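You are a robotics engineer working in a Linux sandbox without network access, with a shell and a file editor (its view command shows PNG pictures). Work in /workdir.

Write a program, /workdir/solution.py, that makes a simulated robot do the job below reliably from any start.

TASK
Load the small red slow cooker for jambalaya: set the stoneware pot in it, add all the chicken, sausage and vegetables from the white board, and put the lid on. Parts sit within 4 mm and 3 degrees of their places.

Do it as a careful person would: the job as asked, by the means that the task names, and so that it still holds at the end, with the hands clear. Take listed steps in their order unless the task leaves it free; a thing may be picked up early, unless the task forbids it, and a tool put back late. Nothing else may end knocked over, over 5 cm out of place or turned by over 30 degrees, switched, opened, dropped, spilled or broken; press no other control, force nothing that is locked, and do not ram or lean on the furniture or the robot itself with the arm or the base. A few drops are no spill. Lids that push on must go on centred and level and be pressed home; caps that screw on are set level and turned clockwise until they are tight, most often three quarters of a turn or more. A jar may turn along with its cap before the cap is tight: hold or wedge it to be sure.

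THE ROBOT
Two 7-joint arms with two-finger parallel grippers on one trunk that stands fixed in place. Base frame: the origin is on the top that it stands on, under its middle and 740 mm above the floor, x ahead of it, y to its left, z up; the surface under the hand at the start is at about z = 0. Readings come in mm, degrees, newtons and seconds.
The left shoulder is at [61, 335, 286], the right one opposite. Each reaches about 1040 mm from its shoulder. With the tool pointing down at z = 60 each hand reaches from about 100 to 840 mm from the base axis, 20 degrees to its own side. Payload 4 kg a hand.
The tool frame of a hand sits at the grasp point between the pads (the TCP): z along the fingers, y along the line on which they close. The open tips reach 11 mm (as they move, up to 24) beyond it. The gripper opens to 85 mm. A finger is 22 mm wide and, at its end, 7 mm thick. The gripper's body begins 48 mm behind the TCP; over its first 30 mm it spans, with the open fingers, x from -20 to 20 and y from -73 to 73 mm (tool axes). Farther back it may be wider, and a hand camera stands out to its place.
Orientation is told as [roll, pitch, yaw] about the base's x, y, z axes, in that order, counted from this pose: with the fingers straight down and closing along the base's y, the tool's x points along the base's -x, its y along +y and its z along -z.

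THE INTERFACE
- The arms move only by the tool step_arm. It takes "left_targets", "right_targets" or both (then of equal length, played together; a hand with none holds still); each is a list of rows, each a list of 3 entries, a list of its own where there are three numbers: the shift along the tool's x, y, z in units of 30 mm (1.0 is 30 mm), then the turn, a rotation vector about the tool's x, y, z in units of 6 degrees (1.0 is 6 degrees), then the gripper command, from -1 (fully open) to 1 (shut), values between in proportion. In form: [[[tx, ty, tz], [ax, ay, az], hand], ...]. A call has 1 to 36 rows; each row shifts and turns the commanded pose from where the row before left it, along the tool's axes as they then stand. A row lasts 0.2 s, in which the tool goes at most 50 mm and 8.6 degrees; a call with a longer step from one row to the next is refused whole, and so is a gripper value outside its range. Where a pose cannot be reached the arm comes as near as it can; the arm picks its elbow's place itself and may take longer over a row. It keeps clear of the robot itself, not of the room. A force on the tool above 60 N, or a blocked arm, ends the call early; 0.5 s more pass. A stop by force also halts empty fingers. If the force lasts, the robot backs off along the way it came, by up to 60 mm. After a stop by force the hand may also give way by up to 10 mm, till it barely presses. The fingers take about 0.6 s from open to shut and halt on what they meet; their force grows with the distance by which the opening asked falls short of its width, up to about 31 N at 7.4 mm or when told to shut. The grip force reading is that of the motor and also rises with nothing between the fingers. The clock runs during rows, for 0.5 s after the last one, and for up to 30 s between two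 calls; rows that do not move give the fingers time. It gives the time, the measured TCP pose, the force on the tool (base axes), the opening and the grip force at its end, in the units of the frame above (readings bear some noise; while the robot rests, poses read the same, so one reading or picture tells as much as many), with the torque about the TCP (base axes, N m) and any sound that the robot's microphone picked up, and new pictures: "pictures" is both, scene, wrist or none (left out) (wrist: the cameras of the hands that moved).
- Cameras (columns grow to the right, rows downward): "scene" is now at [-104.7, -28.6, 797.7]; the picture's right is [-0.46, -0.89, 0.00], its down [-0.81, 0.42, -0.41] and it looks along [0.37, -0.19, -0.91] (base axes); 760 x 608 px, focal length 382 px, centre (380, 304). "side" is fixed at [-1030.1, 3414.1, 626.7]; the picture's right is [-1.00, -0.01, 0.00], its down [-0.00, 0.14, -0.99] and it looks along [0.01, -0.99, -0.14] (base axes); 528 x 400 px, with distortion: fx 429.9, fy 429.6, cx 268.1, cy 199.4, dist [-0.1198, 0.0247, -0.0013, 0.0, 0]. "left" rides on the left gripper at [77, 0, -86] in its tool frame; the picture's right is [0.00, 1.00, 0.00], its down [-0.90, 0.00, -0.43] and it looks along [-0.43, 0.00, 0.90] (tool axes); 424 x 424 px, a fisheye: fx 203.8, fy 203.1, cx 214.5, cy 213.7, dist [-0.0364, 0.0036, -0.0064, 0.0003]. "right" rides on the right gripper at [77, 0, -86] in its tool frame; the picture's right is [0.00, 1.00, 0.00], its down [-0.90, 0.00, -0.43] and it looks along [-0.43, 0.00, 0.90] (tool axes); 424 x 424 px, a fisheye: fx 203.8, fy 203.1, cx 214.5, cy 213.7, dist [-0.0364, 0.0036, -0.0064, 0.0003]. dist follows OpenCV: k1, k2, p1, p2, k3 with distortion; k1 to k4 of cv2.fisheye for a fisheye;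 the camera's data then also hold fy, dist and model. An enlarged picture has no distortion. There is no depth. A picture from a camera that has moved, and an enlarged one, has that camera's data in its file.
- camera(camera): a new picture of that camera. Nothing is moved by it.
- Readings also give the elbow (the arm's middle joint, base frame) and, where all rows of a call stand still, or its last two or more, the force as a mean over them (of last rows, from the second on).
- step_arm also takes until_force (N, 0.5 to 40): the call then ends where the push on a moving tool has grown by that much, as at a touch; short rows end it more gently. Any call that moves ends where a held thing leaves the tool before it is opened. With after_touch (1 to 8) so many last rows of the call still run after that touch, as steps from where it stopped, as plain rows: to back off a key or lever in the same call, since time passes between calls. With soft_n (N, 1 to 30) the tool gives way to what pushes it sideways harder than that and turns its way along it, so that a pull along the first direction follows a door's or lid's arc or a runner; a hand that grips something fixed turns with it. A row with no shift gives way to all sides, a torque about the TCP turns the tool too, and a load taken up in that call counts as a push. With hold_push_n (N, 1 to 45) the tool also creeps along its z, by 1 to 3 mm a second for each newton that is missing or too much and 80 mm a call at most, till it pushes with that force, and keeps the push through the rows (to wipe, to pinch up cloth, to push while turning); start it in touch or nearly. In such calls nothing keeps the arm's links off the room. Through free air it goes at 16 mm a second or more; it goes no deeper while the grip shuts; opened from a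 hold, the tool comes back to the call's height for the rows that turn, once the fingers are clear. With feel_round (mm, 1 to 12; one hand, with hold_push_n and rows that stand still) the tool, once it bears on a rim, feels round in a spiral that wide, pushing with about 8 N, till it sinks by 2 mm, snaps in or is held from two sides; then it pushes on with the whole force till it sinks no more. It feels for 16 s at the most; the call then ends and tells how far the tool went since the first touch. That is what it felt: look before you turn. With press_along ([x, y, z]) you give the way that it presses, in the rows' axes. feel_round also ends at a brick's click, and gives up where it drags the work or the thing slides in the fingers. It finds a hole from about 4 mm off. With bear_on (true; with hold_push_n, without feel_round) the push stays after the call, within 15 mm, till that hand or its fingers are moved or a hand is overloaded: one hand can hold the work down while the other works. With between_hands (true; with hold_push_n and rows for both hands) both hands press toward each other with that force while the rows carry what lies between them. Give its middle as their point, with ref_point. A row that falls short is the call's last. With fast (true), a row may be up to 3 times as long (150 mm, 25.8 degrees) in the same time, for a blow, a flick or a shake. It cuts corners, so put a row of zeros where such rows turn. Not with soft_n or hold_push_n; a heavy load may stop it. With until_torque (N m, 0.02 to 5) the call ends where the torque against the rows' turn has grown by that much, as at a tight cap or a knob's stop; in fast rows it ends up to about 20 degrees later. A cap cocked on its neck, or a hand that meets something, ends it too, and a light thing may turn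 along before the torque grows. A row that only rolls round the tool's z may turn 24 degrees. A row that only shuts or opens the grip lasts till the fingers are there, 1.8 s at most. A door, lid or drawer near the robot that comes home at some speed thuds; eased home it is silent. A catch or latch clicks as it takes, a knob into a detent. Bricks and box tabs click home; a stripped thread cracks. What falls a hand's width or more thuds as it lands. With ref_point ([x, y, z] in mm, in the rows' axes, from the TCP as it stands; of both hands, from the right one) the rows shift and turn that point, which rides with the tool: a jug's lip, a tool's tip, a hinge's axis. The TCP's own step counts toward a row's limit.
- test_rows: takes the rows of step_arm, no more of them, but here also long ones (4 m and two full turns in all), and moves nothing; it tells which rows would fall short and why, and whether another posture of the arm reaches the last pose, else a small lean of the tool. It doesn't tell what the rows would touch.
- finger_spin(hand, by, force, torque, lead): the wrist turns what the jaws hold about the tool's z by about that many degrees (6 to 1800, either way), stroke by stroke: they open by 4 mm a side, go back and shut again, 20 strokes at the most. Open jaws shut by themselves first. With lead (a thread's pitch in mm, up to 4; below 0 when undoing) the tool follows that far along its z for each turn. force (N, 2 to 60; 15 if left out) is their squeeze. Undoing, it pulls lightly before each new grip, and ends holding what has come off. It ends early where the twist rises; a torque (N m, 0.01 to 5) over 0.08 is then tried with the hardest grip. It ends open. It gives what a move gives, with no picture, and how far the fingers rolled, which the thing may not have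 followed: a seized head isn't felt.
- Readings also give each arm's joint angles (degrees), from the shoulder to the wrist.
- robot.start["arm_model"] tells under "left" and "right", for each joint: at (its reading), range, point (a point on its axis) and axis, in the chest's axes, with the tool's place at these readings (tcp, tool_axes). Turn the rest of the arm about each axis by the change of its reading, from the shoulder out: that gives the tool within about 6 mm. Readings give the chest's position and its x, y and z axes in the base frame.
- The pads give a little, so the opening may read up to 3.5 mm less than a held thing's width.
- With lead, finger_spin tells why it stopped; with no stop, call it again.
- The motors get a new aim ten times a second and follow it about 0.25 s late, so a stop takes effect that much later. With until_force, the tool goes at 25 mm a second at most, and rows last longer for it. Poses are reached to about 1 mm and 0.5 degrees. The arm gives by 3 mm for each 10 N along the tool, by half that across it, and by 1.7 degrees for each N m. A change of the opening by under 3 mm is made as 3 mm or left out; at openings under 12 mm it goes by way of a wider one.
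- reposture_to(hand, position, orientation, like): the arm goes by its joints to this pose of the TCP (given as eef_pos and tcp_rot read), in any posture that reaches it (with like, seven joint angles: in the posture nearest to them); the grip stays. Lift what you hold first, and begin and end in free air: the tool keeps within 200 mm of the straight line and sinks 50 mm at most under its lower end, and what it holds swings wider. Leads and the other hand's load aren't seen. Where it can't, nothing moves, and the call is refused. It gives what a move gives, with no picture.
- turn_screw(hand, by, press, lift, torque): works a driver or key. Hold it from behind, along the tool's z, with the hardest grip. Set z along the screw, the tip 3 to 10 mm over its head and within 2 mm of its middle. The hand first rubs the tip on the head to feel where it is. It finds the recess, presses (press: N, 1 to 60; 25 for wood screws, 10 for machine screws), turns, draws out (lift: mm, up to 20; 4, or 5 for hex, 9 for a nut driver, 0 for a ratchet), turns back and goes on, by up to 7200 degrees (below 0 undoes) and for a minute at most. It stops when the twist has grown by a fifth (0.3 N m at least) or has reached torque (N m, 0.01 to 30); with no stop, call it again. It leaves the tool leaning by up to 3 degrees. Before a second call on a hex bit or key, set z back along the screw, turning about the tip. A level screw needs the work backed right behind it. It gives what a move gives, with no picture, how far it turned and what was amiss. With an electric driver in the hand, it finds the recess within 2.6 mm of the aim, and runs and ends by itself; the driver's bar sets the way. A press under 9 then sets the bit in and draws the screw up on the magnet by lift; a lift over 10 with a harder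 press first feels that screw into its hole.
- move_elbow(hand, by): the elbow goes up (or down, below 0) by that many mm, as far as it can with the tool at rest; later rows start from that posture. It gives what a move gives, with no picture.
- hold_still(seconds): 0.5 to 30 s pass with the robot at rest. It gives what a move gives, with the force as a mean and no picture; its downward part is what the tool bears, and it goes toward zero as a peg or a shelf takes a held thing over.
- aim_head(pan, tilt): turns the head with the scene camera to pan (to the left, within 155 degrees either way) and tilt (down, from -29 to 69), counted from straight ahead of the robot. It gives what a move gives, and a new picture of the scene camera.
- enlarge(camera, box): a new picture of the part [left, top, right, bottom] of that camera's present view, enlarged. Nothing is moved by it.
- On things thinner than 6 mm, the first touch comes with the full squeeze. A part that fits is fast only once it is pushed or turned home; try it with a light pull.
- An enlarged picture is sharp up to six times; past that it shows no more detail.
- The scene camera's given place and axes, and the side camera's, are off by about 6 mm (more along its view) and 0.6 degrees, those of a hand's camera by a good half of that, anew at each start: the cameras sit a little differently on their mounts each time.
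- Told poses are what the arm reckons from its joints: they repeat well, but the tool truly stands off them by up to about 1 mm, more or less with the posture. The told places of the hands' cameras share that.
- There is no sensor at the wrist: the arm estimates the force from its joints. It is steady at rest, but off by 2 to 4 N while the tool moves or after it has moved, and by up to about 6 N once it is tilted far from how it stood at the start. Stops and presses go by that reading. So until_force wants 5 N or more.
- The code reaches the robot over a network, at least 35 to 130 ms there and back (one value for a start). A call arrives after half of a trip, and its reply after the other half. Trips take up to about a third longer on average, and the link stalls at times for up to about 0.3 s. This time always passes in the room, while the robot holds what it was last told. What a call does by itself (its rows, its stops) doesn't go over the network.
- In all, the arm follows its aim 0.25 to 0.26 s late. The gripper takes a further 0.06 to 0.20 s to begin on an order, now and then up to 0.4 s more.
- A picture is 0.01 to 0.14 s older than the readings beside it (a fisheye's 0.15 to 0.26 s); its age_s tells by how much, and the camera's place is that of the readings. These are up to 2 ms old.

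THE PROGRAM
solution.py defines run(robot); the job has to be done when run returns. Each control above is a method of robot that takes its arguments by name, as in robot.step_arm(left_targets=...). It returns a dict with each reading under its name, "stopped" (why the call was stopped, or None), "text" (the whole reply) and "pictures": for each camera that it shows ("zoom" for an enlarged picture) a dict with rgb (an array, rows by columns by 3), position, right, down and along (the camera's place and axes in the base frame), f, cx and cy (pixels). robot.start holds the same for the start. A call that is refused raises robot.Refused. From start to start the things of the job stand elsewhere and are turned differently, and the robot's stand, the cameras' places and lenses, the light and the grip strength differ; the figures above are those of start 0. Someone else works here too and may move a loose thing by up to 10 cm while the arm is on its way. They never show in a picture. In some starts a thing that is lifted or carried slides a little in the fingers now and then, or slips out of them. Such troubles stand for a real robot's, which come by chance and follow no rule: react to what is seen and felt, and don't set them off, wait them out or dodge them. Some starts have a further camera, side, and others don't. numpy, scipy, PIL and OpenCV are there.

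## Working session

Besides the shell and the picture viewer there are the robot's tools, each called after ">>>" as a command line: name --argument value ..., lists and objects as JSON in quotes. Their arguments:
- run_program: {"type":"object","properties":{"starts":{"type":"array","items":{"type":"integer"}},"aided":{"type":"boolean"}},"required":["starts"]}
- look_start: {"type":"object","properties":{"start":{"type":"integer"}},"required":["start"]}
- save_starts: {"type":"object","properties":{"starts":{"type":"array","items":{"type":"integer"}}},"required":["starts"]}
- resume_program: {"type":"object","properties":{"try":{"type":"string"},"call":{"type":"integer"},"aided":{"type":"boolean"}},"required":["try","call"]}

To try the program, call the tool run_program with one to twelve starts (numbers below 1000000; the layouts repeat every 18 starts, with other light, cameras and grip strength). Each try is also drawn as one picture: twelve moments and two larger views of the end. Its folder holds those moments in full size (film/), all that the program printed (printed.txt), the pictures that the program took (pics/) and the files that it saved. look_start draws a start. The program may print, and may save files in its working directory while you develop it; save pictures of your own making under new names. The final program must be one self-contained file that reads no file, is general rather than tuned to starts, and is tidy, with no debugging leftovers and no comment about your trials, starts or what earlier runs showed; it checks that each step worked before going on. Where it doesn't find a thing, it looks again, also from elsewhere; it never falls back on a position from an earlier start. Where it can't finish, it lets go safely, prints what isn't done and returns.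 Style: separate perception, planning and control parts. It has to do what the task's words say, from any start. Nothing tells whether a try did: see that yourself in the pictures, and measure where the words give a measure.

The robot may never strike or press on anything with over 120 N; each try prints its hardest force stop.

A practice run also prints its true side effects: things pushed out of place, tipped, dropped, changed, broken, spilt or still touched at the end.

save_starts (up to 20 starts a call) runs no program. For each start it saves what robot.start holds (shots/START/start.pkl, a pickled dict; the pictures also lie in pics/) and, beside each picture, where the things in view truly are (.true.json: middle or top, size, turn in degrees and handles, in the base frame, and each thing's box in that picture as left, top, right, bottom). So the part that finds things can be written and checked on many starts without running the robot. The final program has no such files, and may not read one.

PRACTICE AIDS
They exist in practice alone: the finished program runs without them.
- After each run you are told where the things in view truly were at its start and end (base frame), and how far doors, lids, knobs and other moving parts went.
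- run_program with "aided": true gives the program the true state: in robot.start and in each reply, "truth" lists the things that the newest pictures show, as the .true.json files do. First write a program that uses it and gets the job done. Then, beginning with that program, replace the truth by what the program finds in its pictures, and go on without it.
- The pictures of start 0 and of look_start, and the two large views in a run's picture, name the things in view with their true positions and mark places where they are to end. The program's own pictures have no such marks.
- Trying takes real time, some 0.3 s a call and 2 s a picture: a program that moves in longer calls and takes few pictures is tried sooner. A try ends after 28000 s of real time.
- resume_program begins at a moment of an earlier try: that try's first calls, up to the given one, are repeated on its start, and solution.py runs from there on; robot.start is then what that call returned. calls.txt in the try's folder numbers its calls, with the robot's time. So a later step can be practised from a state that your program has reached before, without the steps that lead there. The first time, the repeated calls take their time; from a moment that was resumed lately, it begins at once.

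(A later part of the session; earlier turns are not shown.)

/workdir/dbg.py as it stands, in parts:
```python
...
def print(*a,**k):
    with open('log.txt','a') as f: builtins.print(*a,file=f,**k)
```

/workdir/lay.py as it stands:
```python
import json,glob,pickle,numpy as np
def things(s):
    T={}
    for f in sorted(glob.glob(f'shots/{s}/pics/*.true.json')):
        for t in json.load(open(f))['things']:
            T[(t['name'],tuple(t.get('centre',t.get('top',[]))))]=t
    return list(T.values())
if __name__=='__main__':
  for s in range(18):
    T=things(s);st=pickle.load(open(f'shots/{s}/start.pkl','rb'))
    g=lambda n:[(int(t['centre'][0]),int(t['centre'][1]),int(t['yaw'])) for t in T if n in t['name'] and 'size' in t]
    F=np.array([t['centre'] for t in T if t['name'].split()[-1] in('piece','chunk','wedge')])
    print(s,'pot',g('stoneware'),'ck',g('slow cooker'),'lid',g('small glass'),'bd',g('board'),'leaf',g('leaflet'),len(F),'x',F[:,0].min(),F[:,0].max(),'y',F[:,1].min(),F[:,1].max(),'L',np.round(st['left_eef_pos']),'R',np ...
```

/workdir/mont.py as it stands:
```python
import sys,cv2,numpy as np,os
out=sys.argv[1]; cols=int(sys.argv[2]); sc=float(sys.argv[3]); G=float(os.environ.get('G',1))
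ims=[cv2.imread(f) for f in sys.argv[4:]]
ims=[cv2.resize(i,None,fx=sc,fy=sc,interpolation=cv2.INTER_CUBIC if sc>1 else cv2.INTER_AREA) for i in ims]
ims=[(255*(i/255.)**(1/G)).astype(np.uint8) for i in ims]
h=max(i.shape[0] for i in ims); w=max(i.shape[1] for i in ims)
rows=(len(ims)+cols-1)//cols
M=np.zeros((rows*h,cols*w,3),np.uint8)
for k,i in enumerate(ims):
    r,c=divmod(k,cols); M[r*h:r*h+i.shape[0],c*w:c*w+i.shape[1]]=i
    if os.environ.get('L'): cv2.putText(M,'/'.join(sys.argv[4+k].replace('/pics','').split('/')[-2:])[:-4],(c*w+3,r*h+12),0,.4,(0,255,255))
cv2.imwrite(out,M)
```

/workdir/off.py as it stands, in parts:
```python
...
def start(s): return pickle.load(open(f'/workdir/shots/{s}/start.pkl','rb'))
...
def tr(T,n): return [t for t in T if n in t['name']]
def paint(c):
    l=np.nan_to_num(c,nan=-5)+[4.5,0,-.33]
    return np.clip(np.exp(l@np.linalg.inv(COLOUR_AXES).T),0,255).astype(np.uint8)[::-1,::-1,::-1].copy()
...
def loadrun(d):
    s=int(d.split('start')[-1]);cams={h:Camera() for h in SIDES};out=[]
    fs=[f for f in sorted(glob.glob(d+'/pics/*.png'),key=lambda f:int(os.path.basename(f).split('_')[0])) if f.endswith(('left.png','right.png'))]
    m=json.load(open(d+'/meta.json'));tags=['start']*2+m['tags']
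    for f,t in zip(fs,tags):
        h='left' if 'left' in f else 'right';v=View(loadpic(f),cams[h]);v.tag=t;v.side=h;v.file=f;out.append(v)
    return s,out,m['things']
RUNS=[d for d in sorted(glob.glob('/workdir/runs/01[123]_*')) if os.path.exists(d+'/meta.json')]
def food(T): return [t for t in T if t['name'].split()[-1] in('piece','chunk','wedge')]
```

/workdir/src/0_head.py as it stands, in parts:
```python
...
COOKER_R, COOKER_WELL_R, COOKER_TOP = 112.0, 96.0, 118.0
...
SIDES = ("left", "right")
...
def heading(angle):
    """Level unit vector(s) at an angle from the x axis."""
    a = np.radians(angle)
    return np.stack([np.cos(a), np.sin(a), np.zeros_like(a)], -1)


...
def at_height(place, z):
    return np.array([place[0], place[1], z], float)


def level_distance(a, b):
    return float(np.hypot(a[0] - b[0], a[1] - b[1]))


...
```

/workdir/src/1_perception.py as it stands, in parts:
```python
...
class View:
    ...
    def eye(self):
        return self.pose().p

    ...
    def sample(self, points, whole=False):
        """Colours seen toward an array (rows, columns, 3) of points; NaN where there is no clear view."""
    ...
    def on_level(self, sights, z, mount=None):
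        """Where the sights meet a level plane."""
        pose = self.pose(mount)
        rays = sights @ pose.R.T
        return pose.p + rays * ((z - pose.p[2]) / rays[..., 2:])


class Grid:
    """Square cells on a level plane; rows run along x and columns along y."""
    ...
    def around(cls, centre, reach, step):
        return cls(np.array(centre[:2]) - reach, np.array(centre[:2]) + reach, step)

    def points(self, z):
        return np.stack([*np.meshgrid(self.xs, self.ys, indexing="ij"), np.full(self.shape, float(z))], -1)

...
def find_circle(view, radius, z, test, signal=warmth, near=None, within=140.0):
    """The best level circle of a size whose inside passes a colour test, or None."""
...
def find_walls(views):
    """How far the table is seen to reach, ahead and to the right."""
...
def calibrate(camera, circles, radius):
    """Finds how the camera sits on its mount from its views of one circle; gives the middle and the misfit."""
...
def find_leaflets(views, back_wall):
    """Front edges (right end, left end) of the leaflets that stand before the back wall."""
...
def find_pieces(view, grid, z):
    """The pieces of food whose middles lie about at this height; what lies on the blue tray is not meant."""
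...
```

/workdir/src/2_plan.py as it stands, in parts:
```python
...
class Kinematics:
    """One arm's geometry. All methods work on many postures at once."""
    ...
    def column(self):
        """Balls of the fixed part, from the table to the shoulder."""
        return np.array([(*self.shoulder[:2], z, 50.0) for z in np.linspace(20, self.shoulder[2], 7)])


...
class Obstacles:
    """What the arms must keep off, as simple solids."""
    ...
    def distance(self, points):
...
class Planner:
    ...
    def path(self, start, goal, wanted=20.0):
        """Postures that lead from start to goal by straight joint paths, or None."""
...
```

```bash
cd /workdir && cat > t2.py <<'E'
from off import *
# ring shape: pooled fit of radius and height
D=[]
for d in RUNS:
    s,V,T=loadrun(d);k=tr(T,'slow cooker')[0];kc=at_height(k['centre'],0)+8*heading(k['yaw']-90)
    C=[find_circle(v,COOKER_R,COOKER_TOP,is_white,near=kc) for v in V if v.side=='right' and v.tag!='start']
    D.append((kc,[c for c in C if c and c.share>.5]))
print([len(c) for _,c in D])
for z in (118,115,112):
  for r in (111.5,112,113,114):
    out=[]
    for kc,C in D:
        cam=C[0].view.camera;cam.mount=np.zeros(6)
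        for c in C:c.centre[2]=z
        c,m=calibrate(cam,C,r);out.append(np.r_[cam.mount,(c-kc)[:2],m])
    o=np.array(out);print(z,r,'mean',np.round(o.mean(0),2).tolist(),'sd',np.round(o.std(0),2).tolist())
E
python t2.py
cat > t1.py <<'E'
from off import *
import collections
for d in RUNS:
    s,V,T=loadrun(d);k=tr(T,'slow cooker')[0];kc=at_height(k['centre'],0)+8*heading(k['yaw']-90);p=tr(T,'stoneware')[0]
    F=food(T);S=[v for v in V if v.tag in('start','survey')];W=find_walls(S)
    st=start(s);cols=[Kinematics(st,h).column() for h in SIDES]
    ob=Obstacles(*W,[(a,b) for a,b in find_leaflets(S,W[0]) if a[1]<400],[(kc,0,116,120),(np.array(p['centre']),0,112,100)],cols)
    votes=collections.Counter();bad=[];wrong=[];t0=time.time();n=0
    for v in V:
        if v.tag=='start':continue
        n+=1
        for pc in find_pieces(v,Grid.around(v.eye,min(340,v.eye[2]*.8),2.),15):
            if ob.distance(np.linspace(pc.centre,v.eye,40)[:30]).min()<0: continue
            e=[level_distance(pc.centre,t['centre']) for t in F];i=np.argmin(e)
            if e[i]<14:
                votes[i]+=v.tag=='survey'
                if pc.kind not in F[i]['name']: wrong.append((pc.kind,F[i]['name'][:5]))
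            else: bad.append((v.tag[0]+os.path.basename(v.file)[:3],pc.kind[:3],int(pc.centre[0]),int(pc.centre[1])))
    print(s,[votes[i] for i in range(len(F))],'wrong',wrong,'bad',bad,round((time.time()-t0)/n,2))
E
python t1.py
```

```text
[8, 8, 8, 7, 7, 7, 7, 8, 8, 6]
118 111.5 mean [0.32, 0.7, 2.38, -0.16, 0.0, -0.04, -0.98, -0.04, 2.21] sd [1.93, 2.52, 3.25, 0.3, 0.19, 0.22, 0.69, 0.71, 0.3]
118 112 mean [0.31, 0.99, 1.48, -0.15, 0.01, -0.03, -0.8, 0.0, 1.83] sd [1.88, 2.47, 3.29, 0.28, 0.17, 0.21, 0.67, 0.68, 0.26]
118 113 mean [0.29, 1.58, -0.32, -0.12, 0.01, -0.03, -0.43, 0.09, 1.1] sd [1.8, 2.4, 3.37, 0.24, 0.13, 0.19, 0.66, 0.66, 0.2]
118 114 mean [0.26, 2.17, -2.11, -0.09, 0.02, -0.03, -0.06, 0.18, 0.63] sd [1.73, 2.36, 3.47, 0.2, 0.1, 0.17, 0.69, 0.71, 0.13]
115 111.5 mean [0.31, -0.56, 5.04, -0.16, 0.0, -0.04, -0.97, -0.04, 2.21] sd [1.93, 2.52, 3.25, 0.3, 0.19, 0.22, 0.69, 0.72, 0.3]
115 112 mean [0.3, -0.26, 4.15, -0.14, 0.01, -0.03, -0.79, 0.0, 1.82] sd [1.88, 2.47, 3.29, 0.28, 0.17, 0.21, 0.67, 0.68, 0.26]
115 113 mean [0.28, 0.32, 2.35, -0.12, 0.01, -0.03, -0.42, 0.09, 1.1] sd [1.8, 2.4, 3.38, 0.24, 0.13, 0.19, 0.66, 0.66, 0.2]
115 114 mean [0.25, 0.91, 0.56, -0.09, 0.02, -0.03, -0.06, 0.18, 0.63] sd [1.74, 2.36, 3.47, 0.2, 0.1, 0.17, 0.69, 0.72, 0.13]
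112 111.5 mean [0.31, -1.82, 7.71, -0.16, 0.0, -0.04, -0.97, -0.04, 2.21] sd [1.93, 2.52, 3.25, 0.3, 0.18, 0.22, 0.69, 0.72, 0.3]
112 112 mean [0.29, -1.52, 6.81, -0.14, 0.01, -0.03, -0.79, 0.0, 1.82] sd [1.88, 2.47, 3.29, 0.28, 0.16, 0.21, 0.67, 0.68, 0.27]
112 113 mean [0.27, -0.93, 5.02, -0.12, 0.02, -0.03, -0.42, 0.09, 1.1] sd [1.8, 2.4, 3.38, 0.24, 0.13, 0.19, 0.66, 0.67, 0.2]
112 114 mean [0.24, -0.34, 3.22, -0.09, 0.02, -0.03, -0.05, 0.18, 0.63] sd [1.74, 2.36, 3.47, 0.2, 0.09, 0.17, 0.69, 0.73, 0.13]
18 [5, 5, 4, 5, 3, 2, 4, 4, 4, 4, 4] wrong [('chicken', 'sausa'), ('tomato', 'sausa')] bad [('s014', 'cel', 57, 148), ('s024', 'oni', 193, 88), ('s024', 'oni', 565, 76), ('s034', 'sau', 478, -424), ('s034', 'oni', 264, -7), ('h052', 'oni', 450, -207), ('h056', 'chi', 467, -277), ('h056', 'oni', 453, -253), ('c060', 'oni', 461, -249), ('c064', 'chi', 467, -277), ('l067', 'chi', 317, 59), ('f073', 'oni', 187, 82), ('f076', 'oni', 188, 92), ('f084', 'oni', 192, 99)] 0.04
34 [4, 5, 4, 3, 4, 6, 4, 3, 2, 5, 3] wrong [] bad [('s012', 'chi', 355, 581), ('s012', 'sau', 429, 566), ('s012', 'oni', -30, 222), ('s016', 'oni', -58, 319), ('s024', 'chi', 135, 133), ('s028', 'oni', 96, -292), ('s031', 'oni', 41, -243), ('h042', 'pep', 440, -194), ('h042', 'oni', -53, 103), ('h045', 'oni', 229, -411), ('f060', 'chi', 562, -149), ('f079', 'oni', 327, 304), ('f079', 'oni', 305, 299)] 0.04
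11 [3, 3, 4, 3, 4, 6, 4, 5, 2, 2, 4] wrong [] bad [('s024', 'chi', 509, -355), ('s031', 'oni', -114, -508), ('s031', 'oni', -26, -211), ('s034', 'oni', 116, -314), ('p045', 'oni', 172, -642), ('c059', 'chi', 510, -354)] 0.04
13 [5, 2, 3, 4, 3, 5, 6, 6, 5, 2, 3] wrong [('chicken', 'sausa'), ('sausage', 'tomat')] bad [('s008', 'chi', 463, 200), ('s024', 'oni', 726, -262), ('s031', 'oni', -51, -475), ('s034', 'oni', 242, -623), ('s034', 'oni', 242, -598), ('s034', 'oni', 315, -125), ('s034', 'oni', 586, -28), ('s041', 'oni', -59, -444)] 0.04
19 [5, 5, 2, 4, 5, 4, 3, 5, 5, 6, 3] wrong [] bad [] 0.04
21 [4, 6, 4, 5, 5, 3, 5, 6, 3, 5, 2] wrong [] bad [('s019', 'oni', 425, -73), ('s019', 'oni', 438, -43), ('s023', 'chi', 486, -321), ('s023', 'chi', 488, -341), ('s037', 'chi', 484, -326), ('s040', 'sau', 491, -456), ('s040', 'sau', 497, -479), ('s040', 'sau', 494, -431), ('h047', 'chi', 483, -325), ('c054', 'oni', 219, -84)] 0.04
24 [4, 4, 3, 5, 4, 4, 3, 4, 2, 2, 5] wrong [] bad [('s013', 'chi', 418, 344), ('s013', 'oni', -101, 574), ('s027', 'chi', 511, -319), ('s027', 'oni', 106, -296), ('s030', 'oni', 493, 29), ('c064', 'oni', 222, -77)] 0.04
32 [4, 5, 3, 4, 4, 5, 4, 4, 4, 5, 5] wrong [('chicken', 'sausa')] bad [('s015', 'chi', 362, 433), ('s030', 'oni', 382, -402)] 0.04
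35 [4, 6, 5, 5, 3, 4, 4, 5, 3, 4, 5] wrong [] bad [('s005', 'chi', 446, 83), ('s005', 'chi', 451, -4), ('s008', 'sau', 436, 67), ('s008', 'chi', 455, 84), ('s008', 'chi', 444, -7), ('s008', 'chi', 469, -11), ('s008', 'oni', 250, 596), ('s024', 'chi', 256, 76), ('s031', 'chi', 279, -88), ('s031', 'chi', 371, -90), ('s031', 'chi', 464, -91), ('s031', 'chi', 435, -92), ('s034', 'chi', 459, -89), ('s041', 'oni', 387, -617), ('s041', 'oni', 395, -572), ('f082', 'oni', 312, -354), ('f086', 'oni', 318, -351), ('f093', 'oni', 611, -359)] 0.05
40 [3, 2, 3, 4, 6, 5, 4, 4, 4, 6, 4] wrong [] bad [('s014', 'chi', 469, 286), ('s042', 'cel', 175, -273)] 0.04
```

```bash
cd /workdir && cat > t2.py <<'E'
from off import *
D=[]
for d in RUNS:
    s,V,T=loadrun(d);k=tr(T,'slow cooker')[0];kc=at_height(k['centre'],0)+8*heading(k['yaw']-90)
    V=[v for v in V if v.side=='right' and v.tag!='start']
    C=[find_circle(v,114,116,is_white,near=kc) for v in V]
    D.append((kc,[c for c in C if c and c.share>.5],V,T))
for r in (113.5,114.5,115,114):
    out=[]
    for kc,C,V,T in D:
        cam=C[0].view.camera;cam.mount=np.zeros(6)
        c,m=calibrate(cam,C,r);out.append(np.r_[cam.mount,(c-kc)[:2],m])
    o=np.array(out);print(r,'mean',np.round(o.mean(0),2).tolist(),'sd',np.round(o.std(0),2).tolist())
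for name,R,Z,test,sig in(('stoneware',108,90,is_black,backdrop),('small glass',96,4,is_glass,warmth)):
    out=[]
    for kc,C,V,T in D:
        t=tr(T,name)[0];P=[find_circle(v,R,Z,test,sig,near=t['centre']) for v in V];P=[c for c in P if c and c.share>.5 and level_distance(c.view.eye,c.centre)<200]
        f=lambda x:np.concatenate([np.linalg.norm(c.view.on_level(c.sights,x[3])[:,:2]-x[:2],axis=1)-x[2] for c in P])
        x=optimize.least_squares(f,[*t['centre'][:2],R,Z]);out.append(np.r_[x.x-[*t['centre'][:2],0,0],len(P),x.fun.std()])
    print(name);print(np.array(out).T)
E
python t2.py
cat > t1.py <<'E'
from off import *
ims=[];good=[];bad=[]
for d in RUNS:
    s,V,T=loadrun(d);k=tr(T,'slow cooker')[0];kc=at_height(k['centre'],0)+8*heading(k['yaw']-90);p=tr(T,'stoneware')[0]
    F=food(T);S=[v for v in V if v.tag in('start','survey')];W=find_walls(S)
    st=start(s);cols=[Kinematics(st,h).column() for h in SIDES]
    ob=Obstacles(*W,[(a,b) for a,b in find_leaflets(S,W[0]) if a[1]<400],[(kc,0,116,120),(np.array(p['centre']),0,112,100)],cols)
    for v in V:
        if v.tag=='start':continue
        for pc in find_pieces(v,Grid.around(v.eye,min(340,v.eye[2]*.8),2.),15):
            if pc.kind!='onion' or ob.distance(np.linspace(pc.centre,v.eye,40)[:30]).min()<0: continue
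            ok=level_distance(pc.centre,tr(T,'onion')[0]['centre'])<14
            G=Grid.around(pc.centre,40,1.);a=v.sample(G.points(15));r=np.linalg.norm(G.points(15)-pc.centre,axis=2)
            i=np.nanmedian(a[r<8],0);o=a[(r>22)&(r<27)]
            (good if ok else bad).append([i[1]-np.nanmedian(o[:,1]),np.nanmean(np.abs(o[:,2]-i[2])>.06),np.nanstd(a[r<8][:,2]),i[0]-np.nanpercentile(o[:,0],30),cv2.contourArea(pc.outline)/1000])
            if not ok: ims.append(paint(a))
np.set_printoptions(precision=3)
print(np.percentile(good,[0,3,10,50,90,100],axis=0),len(good));print(np.array(bad))
ims+=[ims[0]*0]*(-len(ims)%12);im=np.vstack([np.hstack(ims[i:i+12]) for i in range(0,len(ims),12)]);cv2.imwrite('v/a.png',cv2.resize(im,None,fx=1.5,fy=1.5))
E
python t1.py
```

```text
113.5 mean [0.24, 0.96, 0.53, -0.12, 0.02, -0.02, -0.22, 0.12, 0.83] sd [1.74, 2.44, 3.39, 0.22, 0.11, 0.18, 0.66, 0.67, 0.17]
114.5 mean [0.24, 1.6, -1.23, -0.08, 0.02, -0.02, 0.12, 0.21, 0.72] sd [1.7, 2.38, 3.51, 0.19, 0.08, 0.16, 0.71, 0.78, 0.09]
115 mean [0.24, 1.92, -2.1, -0.07, 0.02, -0.02, 0.3, 0.26, 1.01] sd [1.69, 2.37, 3.57, 0.19, 0.08, 0.16, 0.75, 0.85, 0.11]
114 mean [0.24, 1.28, -0.35, -0.1, 0.02, -0.02, -0.05, 0.17, 0.65] sd [1.71, 2.41, 3.45, 0.2, 0.09, 0.17, 0.68, 0.72, 0.12]
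stoneware
[[  0.7   0.3   1.5  -0.3   1.   -0.5   0.    1.   -1.4  -0.8]
 [ -0.8   0.5   0.4  -0.2  -0.2  -0.2  -0.9   1.5  -1.    0.9]
 [107.7 107.5 107.4 106.9 107.8 107.7 107.1 107.4 107.3 106.9]
 [ 92.3  92.2  92.3  94.3  92.2  93.2  92.9  92.1  91.2  94.5]
 [  4.    2.    3.    2.    2.    3.    3.    3.    3.    2. ]
 [  0.6   0.4   0.4   0.5   0.3   0.4   0.4   0.4   0.5   0.3]]
small glass
[[  1.9  -0.6   1.5   0.6   1.8  -3.3   1.4   0.8   1.6  -0.1]
 [ -2.4  -3.5   1.   -0.2   1.7   1.   -2.6   0.6  -2.8  -1.3]
 [  0.    0.   97.5  97.7  -0.    0.   97.7  97.8  98.5  97.4]
 [261.2 266.6   2.1   1.5 261.2 263.9   2.1   2.2  -0.3   2.5]
 [  1.    1.    2.    2.    1.    1.    2.    2.    2.    2. ]
 [  0.    0.    0.4   0.7   0.    0.    0.5   0.6   0.6   0.5]]
[[-0.062  0.905  0.004  0.026  0.318]
 [-0.053  0.918  0.005  0.106  0.471]
 [-0.05   0.949  0.007  0.147  0.512]
 [-0.038  1.     0.011  0.487  0.618]
 [-0.032  1.     0.016  0.56   0.781]
 [-0.019  1.     0.025  0.677  0.978]] 92
[[ 0.004  0.219  0.003  0.023  1.04 ]
 [ 0.     0.798  0.023  0.071  0.786]
 [-0.009  0.62   0.011  0.042  0.248]
 [-0.012  0.582  0.035 -0.07   0.222]
 [-0.001  0.349  0.022 -0.009  0.546]
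 [-0.006  0.307  0.016  0.248  0.434]
 [-0.005  0.341  0.01   0.238  0.864]
 [ 0.     0.236  0.004  0.042  1.16 ]
 [-0.002  0.262  0.01   0.088  1.284]
 [ 0.019  0.754  0.036  0.042  0.454]
 [ 0.008  0.294  0.004  0.04   0.268]
 [ 0.005  0.688  0.025  0.072  0.41 ]
 [-0.     0.299  0.005 -0.001  0.818]
 [ 0.003  0.159  0.003 -0.006  0.83 ]
 [-0.002  0.555  0.021  0.07   0.764]
 [-0.     0.387  0.011  0.218  0.392]
 [-0.005  0.285  0.006  0.387  0.506]
 [ 0.004  0.     0.009  0.07   0.296]
 [ 0.012  0.788  0.041  0.035  0.63 ]
 [ 0.007  0.561  0.029 -0.061  0.556]
 [-0.003  0.607  0.012  0.16   0.382]
 [ 0.002  0.852  0.029 -0.137  0.256]
 [ 0.002  0.522  0.017  0.127  0.51 ]
 [-0.004  0.639  0.044  0.112  0.408]
 [ 0.002  0.671  0.053  0.058  0.334]
 [-0.014  0.272  0.011  0.555  0.49 ]
 [-0.015  0.676  0.018  0.048  0.374]
 [ 0.003  0.204  0.006  0.016  1.158]
 [ 0.002  0.708  0.029  0.009  0.57 ]
 [ 0.01   0.703  0.031 -0.051  0.26 ]
 [ 0.009  0.482  0.041  0.01   0.318]
 [ 0.007  0.331  0.003  0.02   0.472]
 [ 0.012  0.837  0.038 -0.045  0.224]
 [ 0.019  0.813  0.061  0.256  0.266]
 [ 0.014  0.913  0.044 -0.369  0.25 ]
 [ 0.002  0.776  0.073  0.539  0.348]
 [ 0.011  0.727  0.032  0.064  0.536]
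 [ 0.008  0.812  0.055  0.251  0.618]
 [ 0.009  0.737  0.051  0.123  0.486]
 [ 0.003  0.79   0.006 -0.361  0.284]
 [ 0.002  0.566  0.007 -0.319  0.28 ]
 [ 0.002  0.809  0.04   0.261  0.454]]
```

View /workdir/v/a.png

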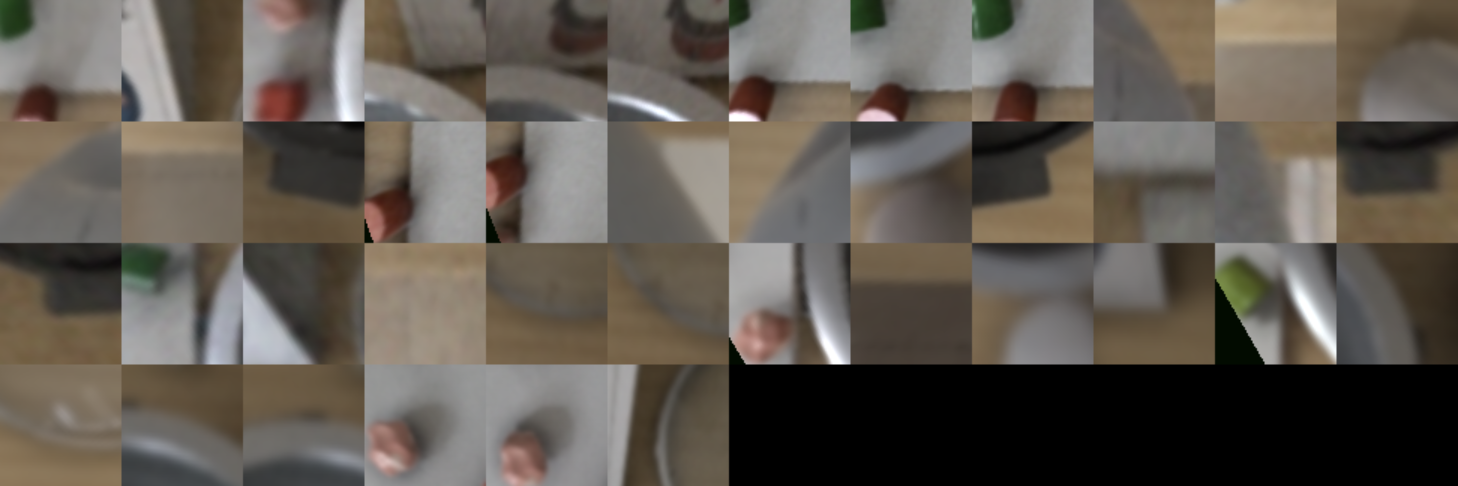

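```bash
cd /workdir && ls runs/006_start5/pics | grep png | tr '\n' ' '; G=1.4 L=1 python mont.py v/a.png 4 1 $(ls runs/006_start5/pics/*_right.png | tail -3) runs/008_start5/pics/040_right.png
```

```text
000_left.png 000_right.png 000_scene.png 000_side.png 017_zoom.png 021_zoom.png 024_zoom.png 026_zoom.png 029_right.png 031_right.png 034_zoom.png 037_right.png 038_zoom.png 039_zoom.png 
```

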